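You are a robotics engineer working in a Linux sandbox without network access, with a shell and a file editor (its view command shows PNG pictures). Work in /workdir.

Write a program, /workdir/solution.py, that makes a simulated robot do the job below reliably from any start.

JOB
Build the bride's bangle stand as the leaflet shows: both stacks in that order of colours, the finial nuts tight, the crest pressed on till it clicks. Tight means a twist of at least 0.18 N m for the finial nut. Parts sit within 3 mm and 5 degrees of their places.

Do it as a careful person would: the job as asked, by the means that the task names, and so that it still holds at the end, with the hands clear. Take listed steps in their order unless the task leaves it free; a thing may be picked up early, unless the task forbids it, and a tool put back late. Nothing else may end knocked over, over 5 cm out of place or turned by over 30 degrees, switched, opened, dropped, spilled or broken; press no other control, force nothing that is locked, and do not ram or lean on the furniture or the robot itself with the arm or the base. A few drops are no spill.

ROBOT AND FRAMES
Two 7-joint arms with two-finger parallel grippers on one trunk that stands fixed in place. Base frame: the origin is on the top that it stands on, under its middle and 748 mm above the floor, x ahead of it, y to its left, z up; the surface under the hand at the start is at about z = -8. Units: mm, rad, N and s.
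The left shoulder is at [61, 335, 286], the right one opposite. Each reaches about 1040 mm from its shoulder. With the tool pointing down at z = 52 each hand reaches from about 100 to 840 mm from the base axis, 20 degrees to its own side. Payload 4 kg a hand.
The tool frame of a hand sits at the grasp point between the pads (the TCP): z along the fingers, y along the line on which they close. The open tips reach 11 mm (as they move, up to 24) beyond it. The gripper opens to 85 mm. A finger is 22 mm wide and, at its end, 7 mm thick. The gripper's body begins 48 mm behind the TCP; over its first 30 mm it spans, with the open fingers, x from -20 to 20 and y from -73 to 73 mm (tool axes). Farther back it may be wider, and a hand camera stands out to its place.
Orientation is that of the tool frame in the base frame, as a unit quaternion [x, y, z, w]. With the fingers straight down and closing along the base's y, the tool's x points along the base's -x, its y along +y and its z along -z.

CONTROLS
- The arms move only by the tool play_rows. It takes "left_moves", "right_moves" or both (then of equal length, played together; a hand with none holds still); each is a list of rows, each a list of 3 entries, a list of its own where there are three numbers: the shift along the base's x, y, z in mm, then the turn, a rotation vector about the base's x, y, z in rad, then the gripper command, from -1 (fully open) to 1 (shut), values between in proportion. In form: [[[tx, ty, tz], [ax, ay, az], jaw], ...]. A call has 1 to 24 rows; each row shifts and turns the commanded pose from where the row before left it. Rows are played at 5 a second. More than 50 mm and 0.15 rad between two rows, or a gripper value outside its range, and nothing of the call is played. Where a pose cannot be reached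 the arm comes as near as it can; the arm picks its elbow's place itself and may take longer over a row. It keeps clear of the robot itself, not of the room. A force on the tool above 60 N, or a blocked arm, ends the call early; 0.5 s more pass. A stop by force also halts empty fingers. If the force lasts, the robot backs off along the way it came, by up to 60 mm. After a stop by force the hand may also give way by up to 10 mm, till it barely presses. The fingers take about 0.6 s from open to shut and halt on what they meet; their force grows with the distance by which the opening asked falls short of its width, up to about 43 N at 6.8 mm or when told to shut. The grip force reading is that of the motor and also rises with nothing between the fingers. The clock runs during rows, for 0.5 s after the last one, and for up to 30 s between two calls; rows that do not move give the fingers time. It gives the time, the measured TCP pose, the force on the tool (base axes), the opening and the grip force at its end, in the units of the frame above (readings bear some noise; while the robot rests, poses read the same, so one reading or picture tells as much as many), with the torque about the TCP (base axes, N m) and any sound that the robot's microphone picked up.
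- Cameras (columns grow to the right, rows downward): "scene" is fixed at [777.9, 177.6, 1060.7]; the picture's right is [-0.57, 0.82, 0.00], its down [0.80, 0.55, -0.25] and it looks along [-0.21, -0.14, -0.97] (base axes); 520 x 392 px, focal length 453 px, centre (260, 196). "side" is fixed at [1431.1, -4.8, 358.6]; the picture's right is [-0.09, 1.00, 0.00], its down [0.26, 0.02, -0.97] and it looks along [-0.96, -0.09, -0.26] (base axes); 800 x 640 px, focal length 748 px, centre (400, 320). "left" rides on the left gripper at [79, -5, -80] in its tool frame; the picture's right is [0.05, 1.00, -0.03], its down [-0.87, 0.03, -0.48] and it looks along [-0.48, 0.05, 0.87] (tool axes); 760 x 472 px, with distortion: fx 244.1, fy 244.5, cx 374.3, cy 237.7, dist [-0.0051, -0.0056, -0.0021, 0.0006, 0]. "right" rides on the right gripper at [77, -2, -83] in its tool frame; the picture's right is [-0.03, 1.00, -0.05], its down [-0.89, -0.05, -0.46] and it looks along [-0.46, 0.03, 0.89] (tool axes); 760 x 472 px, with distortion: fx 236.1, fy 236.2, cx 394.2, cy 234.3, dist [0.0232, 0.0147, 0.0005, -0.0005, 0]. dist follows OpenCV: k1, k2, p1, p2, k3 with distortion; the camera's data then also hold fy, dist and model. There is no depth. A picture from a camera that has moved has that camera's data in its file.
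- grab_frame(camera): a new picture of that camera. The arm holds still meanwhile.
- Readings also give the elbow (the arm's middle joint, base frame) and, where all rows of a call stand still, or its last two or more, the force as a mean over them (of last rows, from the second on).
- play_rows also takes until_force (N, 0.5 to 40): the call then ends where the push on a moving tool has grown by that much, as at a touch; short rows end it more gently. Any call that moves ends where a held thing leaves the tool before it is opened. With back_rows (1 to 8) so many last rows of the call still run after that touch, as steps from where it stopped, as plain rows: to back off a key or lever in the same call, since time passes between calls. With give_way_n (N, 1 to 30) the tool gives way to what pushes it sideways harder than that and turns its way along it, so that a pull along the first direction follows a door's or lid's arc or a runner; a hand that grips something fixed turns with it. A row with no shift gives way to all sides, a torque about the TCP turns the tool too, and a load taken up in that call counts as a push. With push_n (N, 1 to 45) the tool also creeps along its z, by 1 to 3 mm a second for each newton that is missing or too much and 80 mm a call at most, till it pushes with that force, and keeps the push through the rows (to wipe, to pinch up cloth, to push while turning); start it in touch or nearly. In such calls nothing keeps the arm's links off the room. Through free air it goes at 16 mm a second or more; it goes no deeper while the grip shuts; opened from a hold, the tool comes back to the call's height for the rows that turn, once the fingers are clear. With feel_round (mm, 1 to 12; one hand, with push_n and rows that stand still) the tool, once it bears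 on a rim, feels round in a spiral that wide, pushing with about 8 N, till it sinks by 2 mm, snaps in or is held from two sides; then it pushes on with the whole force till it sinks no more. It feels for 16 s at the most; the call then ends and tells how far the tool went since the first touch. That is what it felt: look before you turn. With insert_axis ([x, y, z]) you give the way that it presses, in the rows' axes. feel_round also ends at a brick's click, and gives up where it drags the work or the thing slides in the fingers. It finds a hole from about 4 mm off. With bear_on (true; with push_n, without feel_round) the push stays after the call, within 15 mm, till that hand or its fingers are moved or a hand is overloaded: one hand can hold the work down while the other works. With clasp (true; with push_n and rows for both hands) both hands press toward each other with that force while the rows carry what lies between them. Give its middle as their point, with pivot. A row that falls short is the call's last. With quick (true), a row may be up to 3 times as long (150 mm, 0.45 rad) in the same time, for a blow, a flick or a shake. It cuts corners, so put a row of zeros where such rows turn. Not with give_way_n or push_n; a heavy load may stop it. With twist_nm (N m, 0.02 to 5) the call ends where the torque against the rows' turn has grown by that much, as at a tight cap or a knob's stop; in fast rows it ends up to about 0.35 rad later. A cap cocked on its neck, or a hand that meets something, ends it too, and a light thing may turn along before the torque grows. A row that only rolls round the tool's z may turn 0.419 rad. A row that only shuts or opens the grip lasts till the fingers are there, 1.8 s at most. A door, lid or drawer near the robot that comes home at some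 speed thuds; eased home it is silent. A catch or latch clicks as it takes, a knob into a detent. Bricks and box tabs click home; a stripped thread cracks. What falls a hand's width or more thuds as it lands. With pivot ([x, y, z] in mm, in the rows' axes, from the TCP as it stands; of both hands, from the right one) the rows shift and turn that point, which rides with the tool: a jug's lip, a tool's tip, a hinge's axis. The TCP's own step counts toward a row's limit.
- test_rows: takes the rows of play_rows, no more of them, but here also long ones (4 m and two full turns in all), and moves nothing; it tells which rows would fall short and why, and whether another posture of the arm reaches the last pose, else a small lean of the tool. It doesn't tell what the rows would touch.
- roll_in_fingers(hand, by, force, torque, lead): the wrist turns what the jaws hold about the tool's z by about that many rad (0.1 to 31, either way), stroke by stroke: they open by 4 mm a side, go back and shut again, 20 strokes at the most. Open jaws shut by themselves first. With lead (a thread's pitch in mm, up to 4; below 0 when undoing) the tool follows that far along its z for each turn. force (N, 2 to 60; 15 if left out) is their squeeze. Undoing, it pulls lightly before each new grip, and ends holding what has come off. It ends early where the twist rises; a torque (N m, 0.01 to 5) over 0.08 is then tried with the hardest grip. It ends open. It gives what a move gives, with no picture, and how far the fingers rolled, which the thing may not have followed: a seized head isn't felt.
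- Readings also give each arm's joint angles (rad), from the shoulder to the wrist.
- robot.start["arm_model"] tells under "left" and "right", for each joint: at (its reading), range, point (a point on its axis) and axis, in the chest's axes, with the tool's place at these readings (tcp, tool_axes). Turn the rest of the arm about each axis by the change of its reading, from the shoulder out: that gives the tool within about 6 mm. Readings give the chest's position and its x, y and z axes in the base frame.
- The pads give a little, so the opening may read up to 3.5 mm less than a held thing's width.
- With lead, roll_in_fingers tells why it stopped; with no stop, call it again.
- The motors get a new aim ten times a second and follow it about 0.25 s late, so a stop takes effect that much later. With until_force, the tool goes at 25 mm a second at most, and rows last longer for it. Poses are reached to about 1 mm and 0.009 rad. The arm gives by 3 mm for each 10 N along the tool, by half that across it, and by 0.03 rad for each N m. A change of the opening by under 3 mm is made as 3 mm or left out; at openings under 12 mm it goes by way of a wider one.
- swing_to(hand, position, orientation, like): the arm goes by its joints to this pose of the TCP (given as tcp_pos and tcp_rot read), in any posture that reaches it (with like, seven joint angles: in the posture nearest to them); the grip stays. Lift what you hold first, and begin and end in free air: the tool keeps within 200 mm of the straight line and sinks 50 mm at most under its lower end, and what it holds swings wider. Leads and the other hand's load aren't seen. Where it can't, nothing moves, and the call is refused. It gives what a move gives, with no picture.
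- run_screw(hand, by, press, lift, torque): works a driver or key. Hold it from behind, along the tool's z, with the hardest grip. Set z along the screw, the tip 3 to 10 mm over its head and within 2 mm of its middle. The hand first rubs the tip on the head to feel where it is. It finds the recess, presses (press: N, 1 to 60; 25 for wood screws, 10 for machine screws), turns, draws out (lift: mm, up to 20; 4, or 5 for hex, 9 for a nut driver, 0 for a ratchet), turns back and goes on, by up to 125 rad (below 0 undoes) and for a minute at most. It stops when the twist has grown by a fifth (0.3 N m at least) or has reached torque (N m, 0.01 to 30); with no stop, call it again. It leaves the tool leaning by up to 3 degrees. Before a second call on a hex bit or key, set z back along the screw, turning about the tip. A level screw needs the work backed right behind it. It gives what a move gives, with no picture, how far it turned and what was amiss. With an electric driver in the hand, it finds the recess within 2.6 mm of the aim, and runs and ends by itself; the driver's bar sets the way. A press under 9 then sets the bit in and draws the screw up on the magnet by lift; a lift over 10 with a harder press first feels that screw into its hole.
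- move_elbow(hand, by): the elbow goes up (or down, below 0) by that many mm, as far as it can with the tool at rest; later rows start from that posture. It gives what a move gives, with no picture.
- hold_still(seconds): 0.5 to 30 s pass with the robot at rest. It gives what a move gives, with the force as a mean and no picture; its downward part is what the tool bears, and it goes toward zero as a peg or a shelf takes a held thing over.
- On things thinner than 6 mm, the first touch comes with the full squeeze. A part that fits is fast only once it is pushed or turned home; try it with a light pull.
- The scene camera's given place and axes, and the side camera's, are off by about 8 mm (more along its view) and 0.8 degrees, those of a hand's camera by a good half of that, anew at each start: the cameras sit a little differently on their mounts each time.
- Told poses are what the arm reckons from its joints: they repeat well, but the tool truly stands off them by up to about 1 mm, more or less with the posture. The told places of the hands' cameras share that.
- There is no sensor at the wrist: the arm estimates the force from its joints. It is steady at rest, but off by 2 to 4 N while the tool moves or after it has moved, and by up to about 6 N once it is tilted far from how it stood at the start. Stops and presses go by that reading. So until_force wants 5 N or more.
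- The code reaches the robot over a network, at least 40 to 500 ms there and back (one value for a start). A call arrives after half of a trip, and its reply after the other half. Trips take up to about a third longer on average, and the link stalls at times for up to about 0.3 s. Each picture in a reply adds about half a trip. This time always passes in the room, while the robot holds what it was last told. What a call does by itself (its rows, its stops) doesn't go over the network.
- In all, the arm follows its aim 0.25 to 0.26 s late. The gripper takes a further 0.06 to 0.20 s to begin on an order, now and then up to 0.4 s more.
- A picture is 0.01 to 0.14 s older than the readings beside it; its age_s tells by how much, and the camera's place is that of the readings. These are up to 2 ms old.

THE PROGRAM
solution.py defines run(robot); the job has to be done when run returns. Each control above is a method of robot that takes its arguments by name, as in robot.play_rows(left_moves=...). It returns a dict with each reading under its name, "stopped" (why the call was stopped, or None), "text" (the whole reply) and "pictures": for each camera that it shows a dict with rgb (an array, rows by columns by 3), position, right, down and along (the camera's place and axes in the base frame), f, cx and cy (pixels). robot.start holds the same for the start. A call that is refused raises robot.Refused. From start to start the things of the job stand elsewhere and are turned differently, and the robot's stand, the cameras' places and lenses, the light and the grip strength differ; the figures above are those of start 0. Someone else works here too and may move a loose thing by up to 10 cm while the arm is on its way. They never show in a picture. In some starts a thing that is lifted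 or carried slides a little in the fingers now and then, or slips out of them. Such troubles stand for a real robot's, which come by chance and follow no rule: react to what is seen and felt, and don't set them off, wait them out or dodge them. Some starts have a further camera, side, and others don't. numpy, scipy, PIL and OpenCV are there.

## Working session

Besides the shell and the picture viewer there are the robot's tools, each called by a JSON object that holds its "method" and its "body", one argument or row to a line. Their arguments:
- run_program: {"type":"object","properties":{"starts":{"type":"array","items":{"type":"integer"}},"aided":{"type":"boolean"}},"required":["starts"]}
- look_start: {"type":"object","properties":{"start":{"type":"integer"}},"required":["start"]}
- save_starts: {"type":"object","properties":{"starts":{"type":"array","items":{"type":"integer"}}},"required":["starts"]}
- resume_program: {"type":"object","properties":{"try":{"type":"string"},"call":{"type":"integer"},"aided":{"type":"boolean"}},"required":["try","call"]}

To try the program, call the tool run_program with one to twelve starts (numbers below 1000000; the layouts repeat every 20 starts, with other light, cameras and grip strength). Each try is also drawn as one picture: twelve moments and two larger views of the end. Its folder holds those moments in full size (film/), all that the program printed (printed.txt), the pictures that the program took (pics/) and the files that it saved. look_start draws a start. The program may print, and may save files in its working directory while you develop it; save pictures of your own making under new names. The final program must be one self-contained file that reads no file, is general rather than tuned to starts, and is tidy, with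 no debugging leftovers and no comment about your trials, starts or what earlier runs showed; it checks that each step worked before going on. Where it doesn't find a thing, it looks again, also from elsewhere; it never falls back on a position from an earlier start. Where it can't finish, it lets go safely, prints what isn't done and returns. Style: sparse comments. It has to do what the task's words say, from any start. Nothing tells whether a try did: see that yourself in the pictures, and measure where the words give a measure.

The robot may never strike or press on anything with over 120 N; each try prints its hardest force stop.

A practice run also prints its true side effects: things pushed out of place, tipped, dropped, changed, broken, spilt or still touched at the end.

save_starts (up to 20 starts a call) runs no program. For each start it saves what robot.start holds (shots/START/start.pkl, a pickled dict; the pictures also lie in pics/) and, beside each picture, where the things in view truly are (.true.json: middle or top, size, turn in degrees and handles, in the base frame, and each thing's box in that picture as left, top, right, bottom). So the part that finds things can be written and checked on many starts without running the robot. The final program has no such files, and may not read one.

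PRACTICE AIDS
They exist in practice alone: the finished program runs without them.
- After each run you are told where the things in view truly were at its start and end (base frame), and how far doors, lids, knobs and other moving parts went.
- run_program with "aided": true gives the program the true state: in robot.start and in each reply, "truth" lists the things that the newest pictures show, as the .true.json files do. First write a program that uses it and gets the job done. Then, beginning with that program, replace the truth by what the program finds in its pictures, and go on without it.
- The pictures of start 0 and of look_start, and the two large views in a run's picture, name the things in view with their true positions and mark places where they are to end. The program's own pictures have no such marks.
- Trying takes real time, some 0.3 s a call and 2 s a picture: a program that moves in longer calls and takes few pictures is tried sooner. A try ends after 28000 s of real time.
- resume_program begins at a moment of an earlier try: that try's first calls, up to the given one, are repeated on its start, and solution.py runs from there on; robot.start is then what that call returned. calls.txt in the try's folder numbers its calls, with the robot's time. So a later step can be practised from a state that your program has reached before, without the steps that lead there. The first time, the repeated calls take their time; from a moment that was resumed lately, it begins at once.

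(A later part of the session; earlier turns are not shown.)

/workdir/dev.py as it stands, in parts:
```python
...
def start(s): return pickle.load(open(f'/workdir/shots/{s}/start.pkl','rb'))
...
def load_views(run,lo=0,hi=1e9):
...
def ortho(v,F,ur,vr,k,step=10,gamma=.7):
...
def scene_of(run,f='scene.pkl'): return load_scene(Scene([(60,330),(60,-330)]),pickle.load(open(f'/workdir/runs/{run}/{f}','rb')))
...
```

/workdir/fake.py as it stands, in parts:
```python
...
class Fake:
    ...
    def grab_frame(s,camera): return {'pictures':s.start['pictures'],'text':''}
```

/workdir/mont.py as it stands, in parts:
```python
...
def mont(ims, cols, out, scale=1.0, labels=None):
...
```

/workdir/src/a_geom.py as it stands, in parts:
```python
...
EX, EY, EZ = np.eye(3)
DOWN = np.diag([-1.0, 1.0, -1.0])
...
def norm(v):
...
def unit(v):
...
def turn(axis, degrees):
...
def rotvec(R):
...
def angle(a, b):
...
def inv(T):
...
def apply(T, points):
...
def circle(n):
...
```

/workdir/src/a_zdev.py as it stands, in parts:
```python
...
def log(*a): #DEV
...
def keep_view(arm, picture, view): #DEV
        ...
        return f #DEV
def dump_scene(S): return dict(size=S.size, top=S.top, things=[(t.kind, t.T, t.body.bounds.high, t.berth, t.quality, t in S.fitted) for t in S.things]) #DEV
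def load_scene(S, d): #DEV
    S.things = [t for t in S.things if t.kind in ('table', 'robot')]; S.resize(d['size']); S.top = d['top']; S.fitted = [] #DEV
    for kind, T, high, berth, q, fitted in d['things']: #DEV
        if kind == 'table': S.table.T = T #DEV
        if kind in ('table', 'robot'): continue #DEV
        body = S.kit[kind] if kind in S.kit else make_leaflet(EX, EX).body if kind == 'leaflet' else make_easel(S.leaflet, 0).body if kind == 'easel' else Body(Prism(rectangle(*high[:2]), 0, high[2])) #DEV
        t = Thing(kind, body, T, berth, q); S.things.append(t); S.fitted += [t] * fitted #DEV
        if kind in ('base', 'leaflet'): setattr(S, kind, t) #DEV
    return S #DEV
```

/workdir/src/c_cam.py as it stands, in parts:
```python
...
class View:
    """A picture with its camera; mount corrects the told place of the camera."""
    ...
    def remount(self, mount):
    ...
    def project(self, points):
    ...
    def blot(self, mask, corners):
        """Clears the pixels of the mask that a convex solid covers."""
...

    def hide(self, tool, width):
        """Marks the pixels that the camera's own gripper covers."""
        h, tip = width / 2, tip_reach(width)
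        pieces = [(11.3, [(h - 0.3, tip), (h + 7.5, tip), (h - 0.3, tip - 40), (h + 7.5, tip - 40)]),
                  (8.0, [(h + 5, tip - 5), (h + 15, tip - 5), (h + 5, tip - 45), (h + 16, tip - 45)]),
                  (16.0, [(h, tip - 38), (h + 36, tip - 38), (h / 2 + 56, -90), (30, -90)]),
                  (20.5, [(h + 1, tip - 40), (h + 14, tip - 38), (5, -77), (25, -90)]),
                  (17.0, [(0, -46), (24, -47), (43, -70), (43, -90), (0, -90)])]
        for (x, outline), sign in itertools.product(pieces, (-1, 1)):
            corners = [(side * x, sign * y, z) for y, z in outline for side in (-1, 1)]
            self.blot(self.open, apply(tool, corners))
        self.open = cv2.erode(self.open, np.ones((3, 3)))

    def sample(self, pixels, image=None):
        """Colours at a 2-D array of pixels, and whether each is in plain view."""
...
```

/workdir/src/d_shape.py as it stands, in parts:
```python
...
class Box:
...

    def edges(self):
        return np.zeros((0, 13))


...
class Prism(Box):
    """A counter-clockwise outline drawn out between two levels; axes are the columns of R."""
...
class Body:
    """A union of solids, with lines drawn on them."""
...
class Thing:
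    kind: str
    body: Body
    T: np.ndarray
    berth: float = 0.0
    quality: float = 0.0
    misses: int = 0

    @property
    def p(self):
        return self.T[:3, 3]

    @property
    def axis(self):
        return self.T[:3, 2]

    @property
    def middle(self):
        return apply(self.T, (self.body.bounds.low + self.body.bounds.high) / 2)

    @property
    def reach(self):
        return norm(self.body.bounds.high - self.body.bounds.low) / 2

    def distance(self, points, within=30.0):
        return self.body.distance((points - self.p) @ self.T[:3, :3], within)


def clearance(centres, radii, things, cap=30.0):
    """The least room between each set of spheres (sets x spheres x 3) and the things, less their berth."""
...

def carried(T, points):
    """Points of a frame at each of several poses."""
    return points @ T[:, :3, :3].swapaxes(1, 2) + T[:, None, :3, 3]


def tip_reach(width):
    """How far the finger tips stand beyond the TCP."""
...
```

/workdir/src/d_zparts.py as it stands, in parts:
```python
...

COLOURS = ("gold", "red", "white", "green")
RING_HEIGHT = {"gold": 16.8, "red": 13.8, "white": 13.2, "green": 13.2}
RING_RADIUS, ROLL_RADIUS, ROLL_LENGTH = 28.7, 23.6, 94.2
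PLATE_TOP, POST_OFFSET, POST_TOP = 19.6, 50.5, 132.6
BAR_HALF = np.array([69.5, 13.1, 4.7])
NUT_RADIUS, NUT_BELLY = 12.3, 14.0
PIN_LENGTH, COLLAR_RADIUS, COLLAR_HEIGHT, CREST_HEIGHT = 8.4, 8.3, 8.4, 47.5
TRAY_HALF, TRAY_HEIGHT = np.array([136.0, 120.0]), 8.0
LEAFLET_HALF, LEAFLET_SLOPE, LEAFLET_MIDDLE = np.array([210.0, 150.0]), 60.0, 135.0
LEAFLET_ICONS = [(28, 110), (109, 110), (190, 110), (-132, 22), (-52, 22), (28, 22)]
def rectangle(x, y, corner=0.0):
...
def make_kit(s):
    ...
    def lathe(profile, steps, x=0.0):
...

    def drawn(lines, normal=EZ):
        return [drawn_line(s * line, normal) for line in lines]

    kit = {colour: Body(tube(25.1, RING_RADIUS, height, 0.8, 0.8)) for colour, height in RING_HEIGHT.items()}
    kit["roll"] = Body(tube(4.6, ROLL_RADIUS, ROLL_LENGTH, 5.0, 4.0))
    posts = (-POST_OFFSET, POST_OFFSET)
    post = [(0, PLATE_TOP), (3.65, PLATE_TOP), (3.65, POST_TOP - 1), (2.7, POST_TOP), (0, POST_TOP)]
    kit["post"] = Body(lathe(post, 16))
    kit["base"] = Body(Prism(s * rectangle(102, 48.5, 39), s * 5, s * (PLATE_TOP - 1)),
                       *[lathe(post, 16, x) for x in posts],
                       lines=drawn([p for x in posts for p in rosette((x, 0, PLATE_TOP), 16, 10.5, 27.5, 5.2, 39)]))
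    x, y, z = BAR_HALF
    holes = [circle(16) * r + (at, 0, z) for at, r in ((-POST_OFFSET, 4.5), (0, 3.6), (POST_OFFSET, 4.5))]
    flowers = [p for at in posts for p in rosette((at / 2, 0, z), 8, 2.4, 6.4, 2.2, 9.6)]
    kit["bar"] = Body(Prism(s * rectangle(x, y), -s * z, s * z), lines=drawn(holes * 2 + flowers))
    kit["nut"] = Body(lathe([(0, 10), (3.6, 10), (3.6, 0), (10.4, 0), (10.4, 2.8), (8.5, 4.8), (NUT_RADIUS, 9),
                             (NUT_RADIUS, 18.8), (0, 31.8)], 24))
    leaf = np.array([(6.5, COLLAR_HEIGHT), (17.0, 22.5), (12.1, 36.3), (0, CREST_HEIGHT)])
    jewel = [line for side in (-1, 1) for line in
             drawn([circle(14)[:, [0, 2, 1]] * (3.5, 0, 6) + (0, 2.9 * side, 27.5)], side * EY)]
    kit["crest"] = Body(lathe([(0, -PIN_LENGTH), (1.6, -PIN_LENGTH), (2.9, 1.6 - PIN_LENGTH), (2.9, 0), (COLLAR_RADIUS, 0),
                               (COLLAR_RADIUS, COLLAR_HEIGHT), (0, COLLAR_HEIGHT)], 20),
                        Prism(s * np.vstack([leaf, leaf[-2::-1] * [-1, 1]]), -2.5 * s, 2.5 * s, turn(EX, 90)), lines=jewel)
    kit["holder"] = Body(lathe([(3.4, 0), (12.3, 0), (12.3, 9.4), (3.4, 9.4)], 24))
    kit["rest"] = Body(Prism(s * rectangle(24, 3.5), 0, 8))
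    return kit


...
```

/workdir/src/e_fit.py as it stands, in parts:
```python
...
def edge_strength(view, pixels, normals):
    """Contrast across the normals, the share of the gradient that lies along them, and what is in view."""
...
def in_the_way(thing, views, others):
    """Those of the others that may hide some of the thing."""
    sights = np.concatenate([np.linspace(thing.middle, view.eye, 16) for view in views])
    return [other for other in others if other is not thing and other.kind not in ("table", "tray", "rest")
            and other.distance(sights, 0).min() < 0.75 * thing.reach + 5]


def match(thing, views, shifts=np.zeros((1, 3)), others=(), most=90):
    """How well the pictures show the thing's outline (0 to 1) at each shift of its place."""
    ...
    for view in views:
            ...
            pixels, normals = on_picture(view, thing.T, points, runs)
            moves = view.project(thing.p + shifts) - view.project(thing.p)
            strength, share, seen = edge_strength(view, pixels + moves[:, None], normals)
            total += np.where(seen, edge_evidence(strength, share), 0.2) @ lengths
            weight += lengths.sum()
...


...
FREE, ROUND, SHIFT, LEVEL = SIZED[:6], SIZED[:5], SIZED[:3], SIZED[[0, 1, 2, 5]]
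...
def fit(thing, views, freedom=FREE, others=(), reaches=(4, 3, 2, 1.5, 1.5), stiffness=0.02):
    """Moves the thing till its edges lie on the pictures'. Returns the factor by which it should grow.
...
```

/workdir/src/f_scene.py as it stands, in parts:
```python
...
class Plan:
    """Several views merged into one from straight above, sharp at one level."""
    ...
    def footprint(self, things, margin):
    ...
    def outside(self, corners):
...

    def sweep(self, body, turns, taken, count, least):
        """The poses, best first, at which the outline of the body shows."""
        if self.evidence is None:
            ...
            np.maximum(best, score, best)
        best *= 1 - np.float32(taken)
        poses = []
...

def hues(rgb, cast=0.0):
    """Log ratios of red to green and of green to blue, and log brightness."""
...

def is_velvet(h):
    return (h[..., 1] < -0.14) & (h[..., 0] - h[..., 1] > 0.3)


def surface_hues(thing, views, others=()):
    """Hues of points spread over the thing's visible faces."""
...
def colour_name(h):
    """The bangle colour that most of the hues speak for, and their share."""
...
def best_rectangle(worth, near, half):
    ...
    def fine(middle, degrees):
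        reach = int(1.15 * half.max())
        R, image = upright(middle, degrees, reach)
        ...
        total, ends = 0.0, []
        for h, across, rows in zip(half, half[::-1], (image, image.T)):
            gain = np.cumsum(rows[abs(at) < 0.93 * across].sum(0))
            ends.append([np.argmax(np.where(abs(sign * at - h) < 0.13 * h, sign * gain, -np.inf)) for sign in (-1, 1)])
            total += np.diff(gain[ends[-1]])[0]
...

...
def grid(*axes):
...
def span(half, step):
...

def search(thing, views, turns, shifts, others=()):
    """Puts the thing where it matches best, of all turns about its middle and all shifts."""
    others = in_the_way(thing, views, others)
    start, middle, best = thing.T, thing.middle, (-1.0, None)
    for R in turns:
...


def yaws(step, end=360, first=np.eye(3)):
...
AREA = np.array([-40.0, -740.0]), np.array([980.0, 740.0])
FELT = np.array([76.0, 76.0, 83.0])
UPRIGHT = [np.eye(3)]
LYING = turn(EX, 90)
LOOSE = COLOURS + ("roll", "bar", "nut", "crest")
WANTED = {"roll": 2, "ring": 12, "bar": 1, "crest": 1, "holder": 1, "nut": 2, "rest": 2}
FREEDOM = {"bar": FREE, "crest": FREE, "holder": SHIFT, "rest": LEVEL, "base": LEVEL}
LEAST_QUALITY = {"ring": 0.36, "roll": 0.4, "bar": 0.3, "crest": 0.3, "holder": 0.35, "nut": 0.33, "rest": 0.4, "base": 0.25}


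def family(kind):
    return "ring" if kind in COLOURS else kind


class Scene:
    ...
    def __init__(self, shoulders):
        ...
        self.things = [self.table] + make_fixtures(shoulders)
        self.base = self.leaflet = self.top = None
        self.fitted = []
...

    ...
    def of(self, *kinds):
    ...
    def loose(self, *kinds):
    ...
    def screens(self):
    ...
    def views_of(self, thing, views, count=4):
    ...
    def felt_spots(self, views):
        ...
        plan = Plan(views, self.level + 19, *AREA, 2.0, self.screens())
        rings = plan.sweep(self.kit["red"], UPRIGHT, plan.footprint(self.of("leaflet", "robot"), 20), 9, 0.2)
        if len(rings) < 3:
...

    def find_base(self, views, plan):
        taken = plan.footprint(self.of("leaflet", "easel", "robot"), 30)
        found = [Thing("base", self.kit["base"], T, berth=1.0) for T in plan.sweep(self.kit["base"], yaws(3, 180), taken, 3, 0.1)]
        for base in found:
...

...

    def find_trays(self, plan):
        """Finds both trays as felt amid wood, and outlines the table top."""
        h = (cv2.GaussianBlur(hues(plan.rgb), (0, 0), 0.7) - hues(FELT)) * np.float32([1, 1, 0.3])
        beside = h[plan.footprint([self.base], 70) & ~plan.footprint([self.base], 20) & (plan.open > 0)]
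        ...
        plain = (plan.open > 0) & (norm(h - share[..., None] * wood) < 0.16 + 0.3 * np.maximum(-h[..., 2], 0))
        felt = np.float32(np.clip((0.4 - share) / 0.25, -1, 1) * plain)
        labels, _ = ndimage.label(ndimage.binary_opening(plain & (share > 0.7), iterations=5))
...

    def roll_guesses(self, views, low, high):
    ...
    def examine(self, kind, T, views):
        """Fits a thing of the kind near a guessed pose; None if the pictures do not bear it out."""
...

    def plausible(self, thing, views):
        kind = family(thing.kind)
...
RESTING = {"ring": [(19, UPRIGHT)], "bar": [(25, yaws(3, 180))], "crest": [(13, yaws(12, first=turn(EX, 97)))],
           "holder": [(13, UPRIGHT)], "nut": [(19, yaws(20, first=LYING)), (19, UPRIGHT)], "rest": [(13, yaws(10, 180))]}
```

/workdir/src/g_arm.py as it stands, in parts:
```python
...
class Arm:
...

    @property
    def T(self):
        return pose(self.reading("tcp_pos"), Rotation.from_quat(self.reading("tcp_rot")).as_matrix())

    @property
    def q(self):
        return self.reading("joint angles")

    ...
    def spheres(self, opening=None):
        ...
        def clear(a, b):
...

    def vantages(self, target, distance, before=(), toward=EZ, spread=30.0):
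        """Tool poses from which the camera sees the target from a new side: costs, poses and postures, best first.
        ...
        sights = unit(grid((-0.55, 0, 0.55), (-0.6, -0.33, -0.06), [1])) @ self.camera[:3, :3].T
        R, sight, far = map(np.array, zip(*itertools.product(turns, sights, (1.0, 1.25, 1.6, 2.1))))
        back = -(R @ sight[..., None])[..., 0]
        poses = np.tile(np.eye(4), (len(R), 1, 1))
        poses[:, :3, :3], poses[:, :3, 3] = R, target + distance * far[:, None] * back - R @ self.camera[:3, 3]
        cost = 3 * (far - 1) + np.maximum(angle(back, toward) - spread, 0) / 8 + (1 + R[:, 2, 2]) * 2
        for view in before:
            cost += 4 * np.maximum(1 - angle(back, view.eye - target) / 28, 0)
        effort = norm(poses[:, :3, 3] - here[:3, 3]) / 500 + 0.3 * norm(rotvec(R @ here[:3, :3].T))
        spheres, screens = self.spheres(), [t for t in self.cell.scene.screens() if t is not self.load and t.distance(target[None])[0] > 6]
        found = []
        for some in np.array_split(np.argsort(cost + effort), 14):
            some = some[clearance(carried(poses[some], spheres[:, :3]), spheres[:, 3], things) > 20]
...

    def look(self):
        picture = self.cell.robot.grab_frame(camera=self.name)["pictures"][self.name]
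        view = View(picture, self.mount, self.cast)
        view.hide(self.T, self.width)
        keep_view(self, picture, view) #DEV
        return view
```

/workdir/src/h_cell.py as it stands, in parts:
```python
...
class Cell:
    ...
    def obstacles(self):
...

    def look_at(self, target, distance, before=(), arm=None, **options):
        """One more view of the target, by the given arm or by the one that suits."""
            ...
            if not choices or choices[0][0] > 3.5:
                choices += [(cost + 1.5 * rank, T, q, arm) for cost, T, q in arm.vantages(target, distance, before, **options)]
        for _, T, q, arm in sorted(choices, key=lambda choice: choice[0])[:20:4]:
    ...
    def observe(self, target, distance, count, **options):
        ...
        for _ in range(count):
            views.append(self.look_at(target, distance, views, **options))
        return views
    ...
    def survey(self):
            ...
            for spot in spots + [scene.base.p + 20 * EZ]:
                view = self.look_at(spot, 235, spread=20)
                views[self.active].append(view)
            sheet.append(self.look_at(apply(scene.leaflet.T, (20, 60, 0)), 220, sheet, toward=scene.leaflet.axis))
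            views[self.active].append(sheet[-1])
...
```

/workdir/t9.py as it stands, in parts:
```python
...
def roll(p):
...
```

View /workdir/v/a.png

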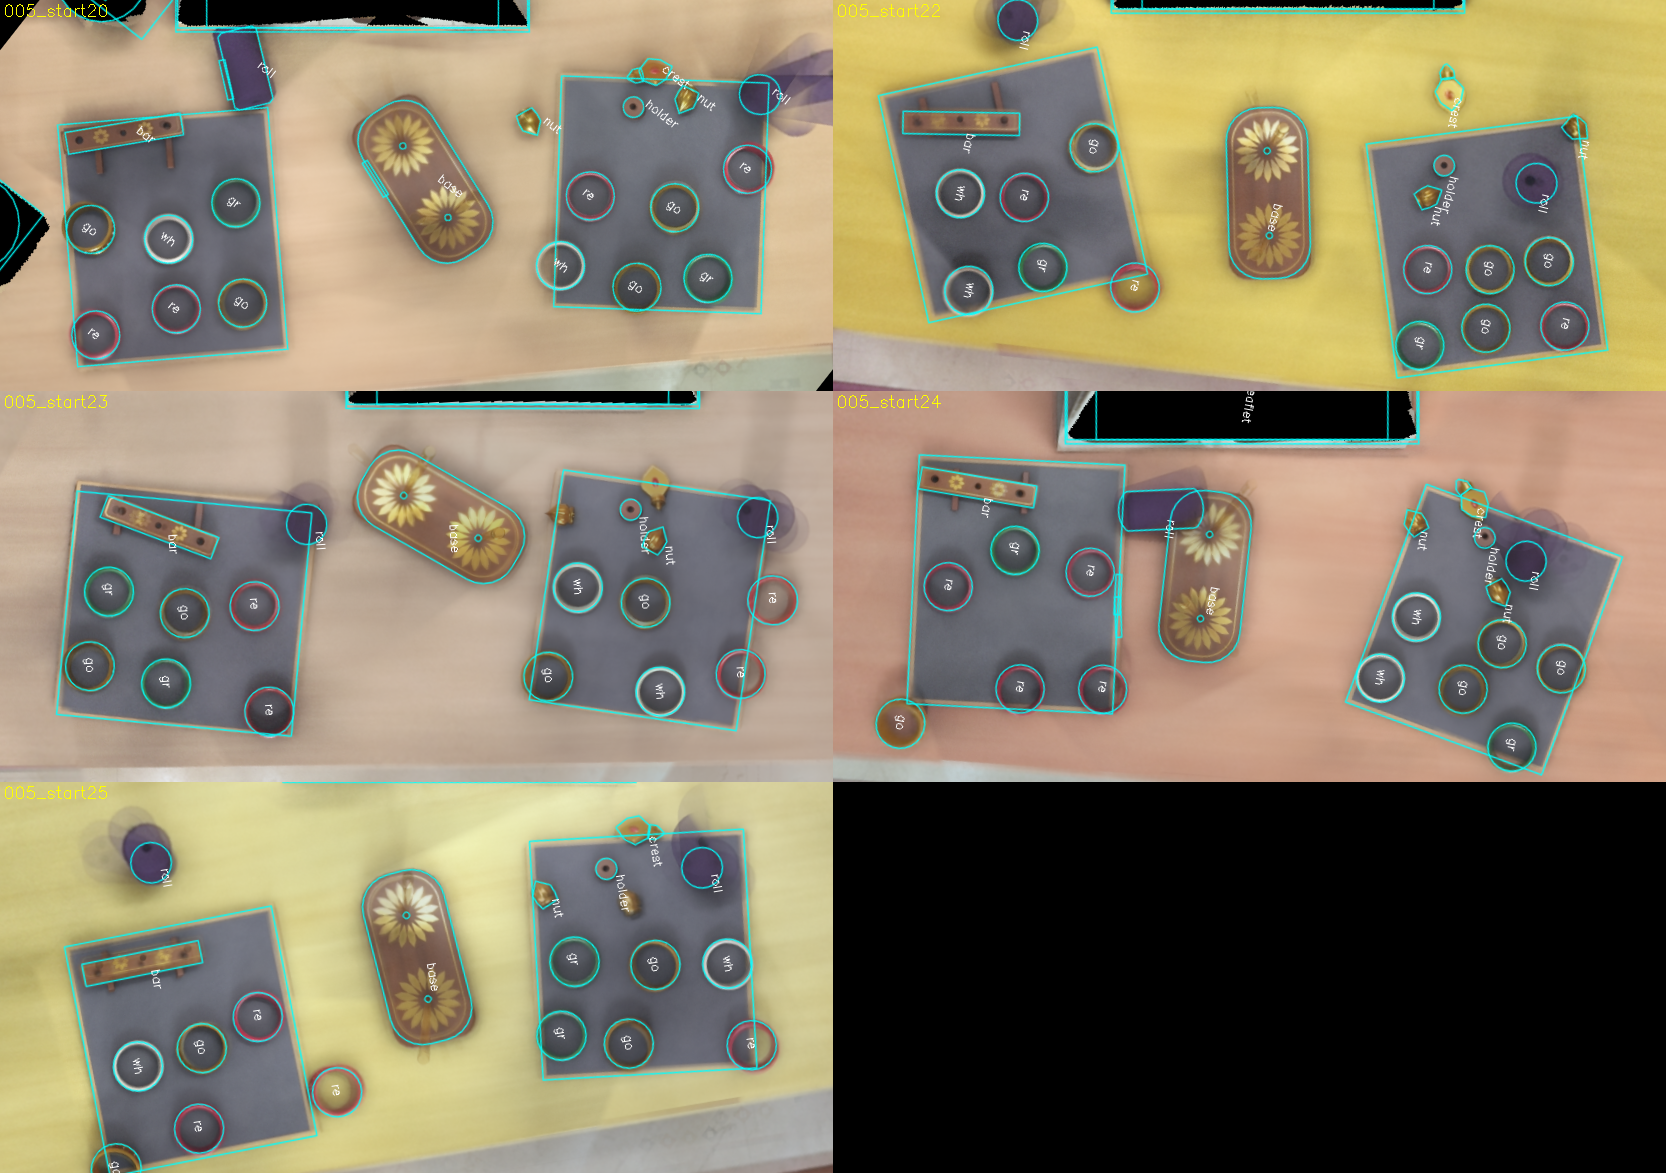

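```bash
cd /workdir; for s in 23 25; do egrep 'seen (nut|crest|rest)|tray' runs/005_start$s/log.txt | cut -d']' -f2- | cut -c1-150; done; grep -h tray runs/005_start2[024]/log.txt | cut -d']' -f2-; cat runs/005_start2*/log.txt | egrep 'seen (gold|white)' | awk -F'q ' '{print $2}' | head -40 | paste - -
```

```text
 tray [ 528.35 -115.34] 12.3 [132.15 118.45] 0.68
 tray [506.89 443.17] 99.1 [134.11 127.26] 0.64
   seen crest [ 394.71 -131.85    3.61] [-0.97  0.1  -0.24] q 0.6 foot 7.67 [0.27 0.4  4.35] 0.43 4
   seen crest [619.51 352.38   3.6 ] [ 0.15 -0.98 -0.12] q 0.27 foot 8.49 [ 0.33 -0.08  4.19] 0.44 4
   seen crest [ 382.09 -132.93    0.12] [0.95 0.28 0.15] q 0.41 foot -0.71 [0.15 0.16 5.02] 0.41 4
   seen nut [ 455.22 -128.36   11.  ] [-0.84 -0.54  0.02] q 0.61 foot 8.59 [0.31 0.45 4.34] 0.55 4
   seen nut [ 611.21 -215.16    3.47] [ 0.97 -0.25  0.01] q 0.49 foot 1.07 [ 0.14 -0.1   4.41] 0.32 4
   seen nut [ 632.06 -230.34   -1.68] [-0.85  0.51 -0.14] q 0.45 foot -3.73 [0.19 0.13 4.63] 0.45 4
   seen nut [580.86 463.34   7.09] [0.89 0.44 0.11] q 0.28 foot 4.47 [-0.04 -0.08  4.39] 0.19 3
   seen nut [883.23 404.09  14.36] [ 0.17 -0.03  0.98] q 0.29 foot 6.79 [0.12 0.08 5.2 ] 0.6 4
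   seen nut [ 457.33 -127.54   12.79] [-0.02 -0.23  0.97] q 0.57 foot 4.68 [0.3  0.46 4.28] 0.55 4
   seen nut [817.66 615.37   0.84] [-0.02  0.02  1.  ] q 0.27 foot -5.54 [0.16 0.07 4.68] 0.44 4
   seen nut [895.25 319.11  12.18] [-0.13 -0.02  0.99] q 0.27 foot 4.92 [0.1  0.08 5.24] 0.59 4
   seen rest [830.02 505.37   7.45] [0. 0. 1.] q 0.29 foot 13.52 [0.1  0.11 5.21] 0.66 4
   seen rest [837.39 491.08   1.59] [0. 0. 1.] q 0.29 foot 7.65 [0.11 0.11 5.19] 0.66 4
   seen rest [914.9    2.88  14.4 ] [0. 0. 1.] q 0.47 foot 20.47 [0.22 0.03 4.88] 0.51 4
   seen rest [839.32 474.44   8.48] [0. 0. 1.] q 0.28 foot 14.55 [0.11 0.08 5.35] 0.69 4
 tray [ 536.42 -157.52] 6.2 [135.31 120.71] 0.7
 tray [549.68 395.25] -1.8 [132.39 118.76] 0.67
   seen crest [ 388.85 -177.95    3.83] [-0.28  0.95 -0.13] q 0.48 foot 2.63 [0.16 0.46 4.81] 0.54 4
   seen crest [ 677.16 -280.08    3.8 ] [-0.99 -0.11  0.05] q 0.31 foot -0.6 [0.12 0.26 4.89] 0.55 4
   seen crest [693.95 500.22   2.83] [-0.87  0.44 -0.19] q 0.33 foot 1.79 [0.08 0.47 4.67] 0.37 4
   seen nut [675.98 505.62  13.29] [0.85 0.53 0.02] q 0.41 foot 5.17 [0.12 0.25 4.27] 0.25 3
   seen nut [ 470.71 -152.3    17.28] [-0.97  0.22  0.02] q 0.55 foot 9.12 [0.21 0.4  4.52] 0.46 4
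   seen nut [443.16 -50.88  17.05] [-0.92  0.4   0.01] q 0.6 foot 8.93 [0.23 0.5  4.72] 0.67 4
   seen nut [ 661.53 -279.72    4.37] [0.55 0.81 0.2 ] q 0.41 foot -4.38 [0.12 0.31 4.82] 0.6 4
   seen nut [ 472.26 -152.14   15.53] [-0.1  -0.09  0.99] q 0.45 foot 2.4 [0.17 0.36 4.54] 0.36 4
   seen nut [444.82 -51.64  18.12] [0.01 0.06 1.  ] q 0.54 foot 5.64 [0.21 0.47 4.72] 0.6 4
   seen nut [627.31 239.33   9.69] [0.06 0.06 1.  ] q 0.27 foot -3.05 [0.07 0.5  5.08] 0.64 4
   seen nut [646.5  399.67   6.91] [ 0.1  -0.06  0.99] q 0.25 foot -5.92 [ 0.   -0.11  4.34] 0.05 4
   seen rest [740.89 488.04   3.37] [0. 0. 1.] q 0.39 foot 3.79 [-0.01  0.02  5.25] 0.54 4
   seen rest [740.89 471.91   3.38] [0. 0. 1.] q 0.39 foot 3.81 [-0.01  0.03  5.25] 0.53 4
   seen rest [498.39 524.71  -3.33] [0. 0. 1.] q 0.54 foot -2.9 [0.08 0.29 5.06] 0.7 3
   seen rest [740.6  456.52   3.72] [0. 0. 1.] q 0.38 foot 4.14 [-0.01  0.05  5.22] 0.5 4
 tray [ 690.53 -208.39] 53.8 [133.2  119.28] 0.67
 tray [260.8  193.67] 47.1 [140.16 121.27] 0.65
 tray [ 497.69 -377.07] 158.5 [135.9  122.01] 0.63
 tray [562.6 192.9] 153.5 [133.91 128.95] 0.7
 tray [ 446.2  -313.74] 9.8 [134.21 120.29] 0.63
 tray [495.97 248.44] 172.3 [144.15 118.3 ] 0.65
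0.87 foot 7.93 [0.03 0.05 5.42] 0.69 3	0.82 foot 8.58 [0.03 0.09 5.3 ] 0.69 4
0.81 foot 9.21 [0.23 0.6  4.71] 0.82 4	0.79 foot 8.66 [0.25 0.67 4.62] 0.67 4
0.77 foot 8.72 [0.28 0.6  4.59] 0.77 2	0.78 foot 8.88 [0.24 0.74 4.63] 0.9 3
0.77 foot 8.84 [0.28 0.6  4.59] 0.77 2	0.85 foot 8.4 [0.05 0.08 5.2 ] 0.68 3
0.77 foot 8.69 [0.07 0.1  5.12] 0.67 2	0.74 foot 6.82 [0.21 0.59 4.52] 0.74 2
0.76 foot 7.3 [0.25 0.66 4.55] 0.89 4	0.76 foot 7.45 [0.23 0.66 4.59] 0.78 4
0.76 foot 7.96 [0.18 0.56 5.07] 0.53 4	0.47 foot 13.81 [0.09 0.21 4.35] 0.28 4
0.28 foot 7.01 [0.17 0.15 4.5 ] 0.22 4	0.86 foot 8.2 [-0.04  0.09  5.33] 0.68 2
0.89 foot 8.26 [-0.11  0.07  5.4 ] 0.62 4	0.81 foot 8.04 [0.31 0.66 4.43] 0.81 4
0.79 foot 8.28 [0.27 0.63 4.44] 0.77 3	0.83 foot 8.67 [0.2  0.4  4.52] 0.43 4
0.79 foot 8.97 [0.25 0.5  4.49] 0.63 4	0.88 foot 8.44 [0.   0.07 5.37] 0.69 4
0.87 foot 8.07 [0.02 0.08 5.32] 0.67 4	0.82 foot 8.31 [0.21 0.61 4.79] 0.77 3
0.77 foot 7.93 [0.25 0.68 4.75] 0.79 2	0.83 foot 8.21 [0.25 0.59 4.54] 0.87 4
0.74 foot -0.37 [0.31 0.57 4.52] 0.88 4	0.25 foot 5.08 [ 0.01 -0.07  4.5 ] 0.37 4
0.85 foot 9.3 [-0.01  0.06  5.38] 0.7 2	0.86 foot 8.38 [0.01 0.03 5.27] 0.7 4
0.79 foot 8.31 [0.27 0.49 4.51] 0.73 4	0.8 foot 9.53 [0.25 0.71 4.87] 0.67 4
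0.8 foot 8.45 [0.27 0.54 4.5 ] 0.71 4	0.69 foot 2.73 [0.31 0.74 4.42] 0.84 3
```

```bash
cd /workdir && python3 - <<'E'
s=open('src/d_shape.py').read()
s=s.replace('''    def edges(self):
        return np.zeros((0, 13))
''','''    def convex_parts(self):
        return [self.corners()]

    def edges(self):
        return np.zeros((0, 13))
''')
s=s.replace('''    def edges(self):
        here = circle''','''    def convex_parts(self):
        if self.profile[:, 0].min() < 15:
            return [self.corners()]
        cuts = self.corners().reshape(-1, 24, 3).swapaxes(0, 1)
        return np.concatenate([cuts, np.roll(cuts, 1, 0)], 1)

    def edges(self):
        here = circle''')
s=s.replace("    misses: int = 0\n","")
s=s.replace('''def carried(''','''def room_above(tools, spheres, things, rises, cap=12.0):
    """Clearance of the spheres at each tool pose (rows) raised by each height (columns)."""
    centres = carried(tools, spheres[:, :3])[:, None] + np.outer(rises, EZ)[:, None]
    return clearance(centres.reshape(-1, len(spheres), 3), spheres[:, 3], things, cap).reshape(len(tools), -1)


def carried(''')
open('src/d_shape.py','w').write(s)

s=open('src/d_zparts.py').read()
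s=s.replace('''    kit["rest"] = Body(Prism(s * rectangle(24, 3.5), 0, 8))\n''','')
s=s.replace('''    kit["post"] = Body(lathe(post, 16))\n''','''    kit["tip"] = Body(lathe([(r, max(z - POST_TOP, -16)) for r, z in post], 16))\n''')
s=s.replace("TRAY_HALF, TRAY_HEIGHT = np.array([136.0, 120.0]), 8.0","TRAY_HALF, TRAY_HEIGHT = np.array([138.0, 120.0]), 8.0")
s=s.replace("NUT_RADIUS, NUT_BELLY","BAR_TOP = PLATE_TOP + ROLL_LENGTH + 2 * BAR_HALF[2]\nNUT_RADIUS, NUT_BELLY")
s=s.replace("TRAY_HALF,","LEAF_HALF, LEAF_WIDEST = np.array([17.0, 2.5]), 22.5\nTRAY_HALF,",1).replace("(17.0, 22.5), (12.1","(LEAF_HALF[0], LEAF_WIDEST), (12.1").replace("-2.5 * s, 2.5 * s, turn(EX, 90)), lines=jewel)","-LEAF_HALF[1] * s, LEAF_HALF[1] * s, turn(EX, 90)),\n                        lines=jewel)")
open('src/d_zparts.py','w').write(s)

s=open('src/e_fit.py').read()
s=s.replace('("table", "tray", "rest")','GROUND')
open('src/e_fit.py','w').write(s)
s=open('src/d_zparts.py').read()
s=s.replace('COLOURS = (','GROUND = ("table", "tray")\nCOLOURS = (')
open('src/d_zparts.py','w').write(s)

s=open('src/f_scene.py').read()
s=s.replace('("table", "tray", "rest")','GROUND').replace(', "rest": 2}','}').replace(' "rest": LEVEL,','').replace(' "rest": 0.4,','').replace(', "rest": [(13, yaws(10, 180))]','')
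s=s.replace("reach = int(1.15 * half.max())","reach = int(1.2 * half.max())").replace("< 0.13 * h","< 0.27 * h").replace("rows[abs(at) < 0.93 * across]","rows[abs(at) < 0.9 * half.min()]").replace("for h, across, rows in zip(half, half[::-1], (image, image.T))","for h, rows in zip(half, (image, image.T))")
s=s.replace('''    def sweep(self, body, turns, taken, count, least):
        """The poses, best first, at which the outline of the body shows."""''','''    def sweep(self, body, turns, likely, count, least):
        """The poses, best first, at which the outline of the body shows; likely weighs the places."""''').replace("best *= 1 - np.float32(taken)","best *= likely")
s=s.replace('UPRIGHT, plan.footprint(self.of("leaflet", "robot"), 20), 9','UPRIGHT, ~plan.footprint(self.of("leaflet", "robot"), 20), 9')
s=s.replace('''taken = plan.footprint(self.of("leaflet", "easel", "robot"), 30)''','''free = ~plan.footprint(self.of("leaflet", "easel", "robot"), 30)''').replace("yaws(3, 180), taken, 3","yaws(3, 180), free, 3")
s=s.replace("self.base = self.leaflet = self.top = None","self.base = self.leaflet = self.top = self.wood = None")
old=s[s.index('        h = (cv2.GaussianBlur(hues(plan.rgb), (0, 0), 0.7)'):s.index("        felt = np.float32(np.clip((0.4")]
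s=s.replace(old,'''        h = cv2.GaussianBlur(hues(plan.rgb), (0, 0), 0.7)
        beside = from_felt(h[plan.footprint([self.base], 70) & ~plan.footprint([self.base], 20) & (plan.open > 0)])
        self.wood = np.median(beside[norm(beside) > 0.2], 0)
        share, plain = self.woodiness(h)
        plain &= plan.open > 0
''')
s=s.replace('''    def find_trays(''','''    def woodiness(self, h):
        """Where the hues lie from felt (0) to table top (1), and whether they are like either."""
        h = from_felt(h)
        share = h @ self.wood / (self.wood @ self.wood)
        return share, norm(h - share[..., None] * self.wood) < 0.16 + 0.3 * np.maximum(-h[..., 2], 0)

    def clutter(self, points, views):
        """Which points on the ground show something else than felt or table top in all views."""
        plain, shown = False, False
        for view in views:
            colours, seen = view.sample(view.project(points))
            plain, shown = plain | (seen & self.woodiness(hues(colours, view.cast))[1]), shown | seen
        return shown & ~plain

    def find_trays(''')
s=s.replace('''def is_velvet(''','''def from_felt(h):
    return (h - hues(FELT)) * np.float32([1, 1, 0.3])


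def is_velvet(''')
old=s[s.index("    def plausible("):]
s=s.replace(old,'''    def overlaps(self, thing):
        solid = [other for other in self.things if other is not thing and other.kind not in GROUND]
        ring = thing.kind in COLOURS
        inner = thing.middle + (apply(thing.T, thing.body.skin) - thing.middle) * (1.0 if ring else 0.6)
        twins = [t for t in self.of(family(thing.kind)) if t is not thing and abs(t.middle[2] - thing.middle[2]) < 9]
        return (np.mean(clearance(inner[:, None], 0.0, solid, 5.0) < 0) > 0.2
                or any(norm(t.middle - thing.middle) < (45 if ring else 15) for t in twins))

    def looks_right(self, thing, views):
        kind = family(thing.kind)
        h = surface_hues(thing, views, self.things)
        log("  seen", thing.kind, thing.middle, thing.axis, "q", thing.quality, "foot", apply(thing.T, thing.body.skin)[:, 2].min() - self.level, np.median(h, 0) if len(h) else 0, colour_name(h)[1], len(views)) #DEV
        if thing.quality < LEAST_QUALITY[kind] or len(h) < 10:
            return False
        warm, yellow, _ = np.median(h, 0)
        if kind == "ring":
            name, share = colour_name(h)
            return name == thing.kind and share > 0.25
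        if kind == "roll":
            return is_velvet(h).mean() > 0.5
        if kind in ("nut", "crest"):
            return yellow > 0.25 and yellow > warm
        return warm > 0.12 and yellow < warm + (0.4 if kind == "bar" else 0.1)

    def plausible(self, thing, views):
        foot = apply(thing.T, thing.body.skin)[:, 2].min() - self.level
        return self.looks_right(thing, views) and -4 < foot < 30 and not self.overlaps(thing)

    def guesses(self, kind, views, plans, low, high, step):
        if kind == "roll":
            return list(self.roll_guesses(views, low, high))
        poses = []
        for height, turns in RESTING[kind]:
            if height not in plans:
                plans.clear()
                plans[height] = Plan(views, self.level + height, low, high, step, self.screens())
            plan = plans[height]
            likely = ~plan.footprint([t for t in self.things if t.kind not in GROUND], 3) * (1 - 0.4 * plan.outside(self.top))
            if kind in ("nut", "crest"):
                h = hues(plan.rgb)
                brass = (h[..., 1] > 0.2) & (h[..., 1] > h[..., 0]) & (norm(from_felt(h) - self.wood) > 0.12)
                likely *= 0.7 + 0.8 * cv2.GaussianBlur(np.float32(brass), (0, 0), 6 / step)
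            count = max(WANTED[kind] - len(self.of(kind)), 1) + 2
            poses += plan.sweep(self.kit["red" if kind == "ring" else kind], turns, likely, count, 0.2)
        return poses

    def scan(self, views, kinds, low=AREA[0], high=AREA[1], step=1.5, hints=()):
        """Looks for things of the kinds that are not yet accounted for."""
        plans = {}
        for kind in (kind for kind in WANTED if kind in kinds):
            poses = [hint.T for hint in hints if family(hint.kind) == kind] + self.guesses(kind, views, plans, low, high, step)
            found = [thing for thing in (self.examine(kind, T, views) for T in poses) if thing]
            for thing in sorted(found, key=lambda thing: -thing.quality):
                if (len(self.of(kind)) < WANTED[kind] or thing.quality > GOOD_QUALITY[kind]) and not self.overlaps(thing):
                    self.things.append(thing)

    def update(self, views, centre):
        """Refits the loose things round the centre, and looks for those that are not where they were."""
        doubtful = []
        for thing in self.loose(*WANTED):
            seen = self.views_of(thing, views) if norm(thing.middle - centre) < 65 + thing.reach else []
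            if len(seen) > 1:
                fit(thing, seen, FREEDOM.get(thing.kind, ROUND), self.things, (4, 3, 2, 1.5))
                if not self.looks_right(thing, seen) or thing.quality < GOOD_QUALITY[family(thing.kind)]:
                    self.things.remove(thing)
                    doubtful.append(thing)
        self.scan(views, [family(thing.kind) for thing in doubtful], centre[:2] - 180, centre[:2] + 180, 1.2, doubtful)


''')
s=s.replace('''

def family(''','''GOOD_QUALITY = {"ring": 0.6, "roll": 0.55, "bar": 0.42, "crest": 0.45, "holder": 0.5, "nut": 0.5}
RESTING = {"ring": [(19, UPRIGHT)], "bar": [(25, yaws(3, 180))], "crest": [(13, yaws(12, first=turn(EX, 97)))],
           "holder": [(13, UPRIGHT)], "nut": [(19, yaws(20, first=LYING)), (19, UPRIGHT)]}


def family(''')
open('src/f_scene.py','w').write(s)

s=open('src/a_zdev.py').read()
s=s.replace("top=S.top,","top=S.top, wood=S.wood,").replace("S.top = d['top'];","S.top = d['top']; S.wood = d.get('wood');")
s=s.replace("        if kind in ('table', 'robot'): continue","        if kind in ('table', 'robot', 'rest'): continue")
open('src/a_zdev.py','w').write(s)

s=open('src/g_arm.py').read()
old=s[s.index("    def vantages("):s.index("        R, sight, far = map")]
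s=s.replace(old,'''    def vantages(self, target, distance, eyes=(), toward=EZ, spread=(0, 32), turns=None):
        """Tool poses from which the camera sees the target: costs, poses and postures, best first.

        Its line of sight should differ from those of the eyes, and stand off `toward` by an angle within spread.
        """
        here, things = self.T, self.cell.obstacles()
        turns = turns or [here[:3, :3]] + [R for tilt in (-22, 0, 22, 45) for R in yaws(24, first=turn(EY, tilt) @ DOWN)]
        sights = self.sights(0.17 if len(turns) < 4 else 0.34)
''')
s=s.replace('''        cost = 3 * (far - 1) + np.maximum(angle(back, toward) - spread, 0) / 8 + (1 + R[:, 2, 2]) * 2
        for view in before:
            cost += 4 * np.maximum(1 - angle(back, view.eye - target) / 28, 0)
''','''        slant = angle(back, toward)
        cost = 3 * (far - 1) + abs(slant - np.clip(slant, *spread)) / 8 + (1 + R[:, 2, 2]) * 2
        for eye in eyes:
            cost += 5 * np.maximum(1 - angle(back, eye - target) / 30, 0)
''')
s=s.replace('''    def vantages(''','''    def sights(self, step):
        """Lines of sight, in tool axes, that pass the fingers and the load."""
        view = View(self.cell.robot.start["pictures"][self.name])
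        view.remount(inv(view.told) @ self.camera @ self.mount)
        view.hide(np.eye(4), self.opening)
        if self.load:
            view.cover(self.load.body, self.hold)
        rays = unit(grid(span(0.7, step), np.arange(-0.68, 0.2, 0.9 * step), [1])) @ view.T[:3, :3].T
        free = view.sample(view.project(view.eye + rays)[:, None] + 36 * circle(10)[:, :2])[1].all(1)
        return rays[free]

    def vantages(''')
s=s.replace("- R @ self.camera[:3, 3]","- R @ self.eye").replace('''    @property
    def other(self):''','''    @property
    def eye(self):
        """The camera's place in tool axes."""
        return (self.camera @ self.mount)[:3, 3]

    @property
    def other(self):''')
s=s.replace("np.array_split(np.argsort(cost + effort), 14):","np.array_split(np.argsort(cost + effort), len(R) // 150 + 1):")
old=s[s.index("    def look(self):"):]
s=s.replace(old,'''    def look(self):
        """A new view; it also tells how the load sits in the fingers."""
        picture = self.cell.robot.grab_frame(camera=self.name)["pictures"][self.name]
        view = View(picture, self.mount, self.cast)
        view.hide(self.T, self.width)
        if self.load:
            self.measure_hold(view)
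            view.cover(self.load.body, self.load.T)
        keep_view(self, picture, view) #DEV
        return view

    def measure_hold(self, view):
        tool, load = self.T, self.load
        pad = apply(tool, (tip_reach(self.width) - 7) * EZ)
        steady, slid = (Thing(load.kind, load.body, tool @ self.hold) for _ in range(2))
        turns = [turn(tool[:3, 1], a) for a in span(24, 3)]
        search(slid, [view], turns, grid(span(9, 0.75), span(0.75, 0.75), span(9, 1.5)) @ tool[:3, :3].T, pivot=pad)
        for trial in steady, slid:
            axes = trial.T[:3, :3].T @ tool[:3, :3]
            lever = -apply(inv(trial.T), pad)
            freedom = [[*a, 0, 0, 0, 0] for a in axes.T] + [[*np.cross(a, lever) / 25, *a, 0] for a in axes.T]
            stiffness = (1.5, 0.3, 1.5, 6, 0.5, 6) if trial is steady else (0.05, 0.3, 0.05, 6, 0.1, 6)
            fit(trial, [view], np.array(freedom), reaches=(4, 3, 2, 1.5), stiffness=stiffness)
        best = slid if slid.quality > steady.quality + 0.05 else steady
        log("   hold", load.kind, *[x for t in (steady, slid) for x in (t.quality, (t.middle - Thing("", load.body, tool @ self.hold).middle) @ tool[:3, :3], np.degrees(rotvec((inv(tool) @ t.T @ inv(self.hold))[:3, :3])))], "SLID" * (best is slid)) #DEV
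        load.quality = best.quality
        if best.quality > 0.8 * LEAST_QUALITY[family(load.kind)]:
            self.hold = inv(tool) @ best.T
        load.T = tool @ self.hold


''')
open('src/g_arm.py','w').write(s)
s=open('src/f_scene.py').read()
s=s.replace('''def search(thing, views, turns, shifts, others=()):
    """Puts the thing where it matches best, of all turns about its middle and all shifts."""''','''def search(thing, views, turns, shifts, others=(), pivot=None):
    """Puts the thing where it matches best, of all turns about its middle (or the pivot) and all shifts."""''').replace("start, middle, best = thing.T, thing.middle, (-1.0, None)","start, middle, best = thing.T, thing.middle if pivot is None else pivot, (-1.0, None)")
open('src/f_scene.py','w').write(s)
s=open('src/c_cam.py').read()
s=s.replace('''    def hide(self''','''    def cover(self, body, T):
        """Marks the pixels that a held body covers."""
        for solid in body.solids:
            for corners in solid.convex_parts():
                self.blot(self.open, apply(T, corners))
        self.open = cv2.erode(self.open, np.ones((5, 5)))

    def hide(self''')
open('src/c_cam.py','w').write(s)
s=open('src/e_fit.py').read()
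s=s.replace('''            moves = view.project(thing.p + shifts) - view.project(thing.p)
            strength, share, seen = edge_strength(view, pixels + moves[:, None], normals)
''','''            slopes = view.project(apply(thing.T, points) + np.eye(3)[:, None]) - pixels
            strength, share, seen = edge_strength(view, pixels + np.tensordot(shifts, slopes, 1), np.float32(normals))
''')
open('src/e_fit.py','w').write(s)
s=open('src/h_cell.py').read()
s=s.replace("def look_at(self, target, distance, before=(), arm=None","def look_at(self, target, distance, eyes=(), arm=None").replace("arm.vantages(target, distance, before, **options)","arm.vantages(target, distance, eyes, **options)").replace("self.look_at(target, distance, views, **options)","self.look_at(target, distance, [view.eye for view in views], **options)").replace("spread=20","spread=(0, 20)").replace("220, sheet, toward","220, toward")
open('src/h_cell.py','w').write(s)
E
cat > /tmp/x.py <<'E'
import sys; sys.path.insert(0,'/workdir')
from dev import *
out=[]
for r in ('005_start20','005_start23','005_start24'):
    S=scene_of(r); V=list(load_views(r).values()); L=S.leaflet; p=apply(L.T,(20,60,0))
    v=min(V,key=lambda v: norm(v.eye-p)/200+angle(v.eye-p,L.axis)/30+10*(1-v.sample(v.project(p[None])[None])[1][0,0]))
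    im=ortho(v,L.T,(-230,230),(-170,170),1.8,0,1)
    for x,y in LEAFLET_ICONS: cv2.circle(im,(int((x+230)*1.8),int((170-y)*1.8)),18,(255,0,255),1)
    cv2.rectangle(im,(36,36),(int(440*1.8),int(320*1.8)),(255,255,0),1)
    out.append(im); print(norm(v.eye-p),angle(v.eye-p,L.axis),L.quality)
mont(out,2,'v/a.png')
E
python3 /tmp/x.py
```

```text
219.22915057874218 8.366285876819346 0.8464118419934668
223.4310479978083 25.195664944891337 0.8920727248784996
213.86638751222745 22.899314273184718 0.4324771734266345
```

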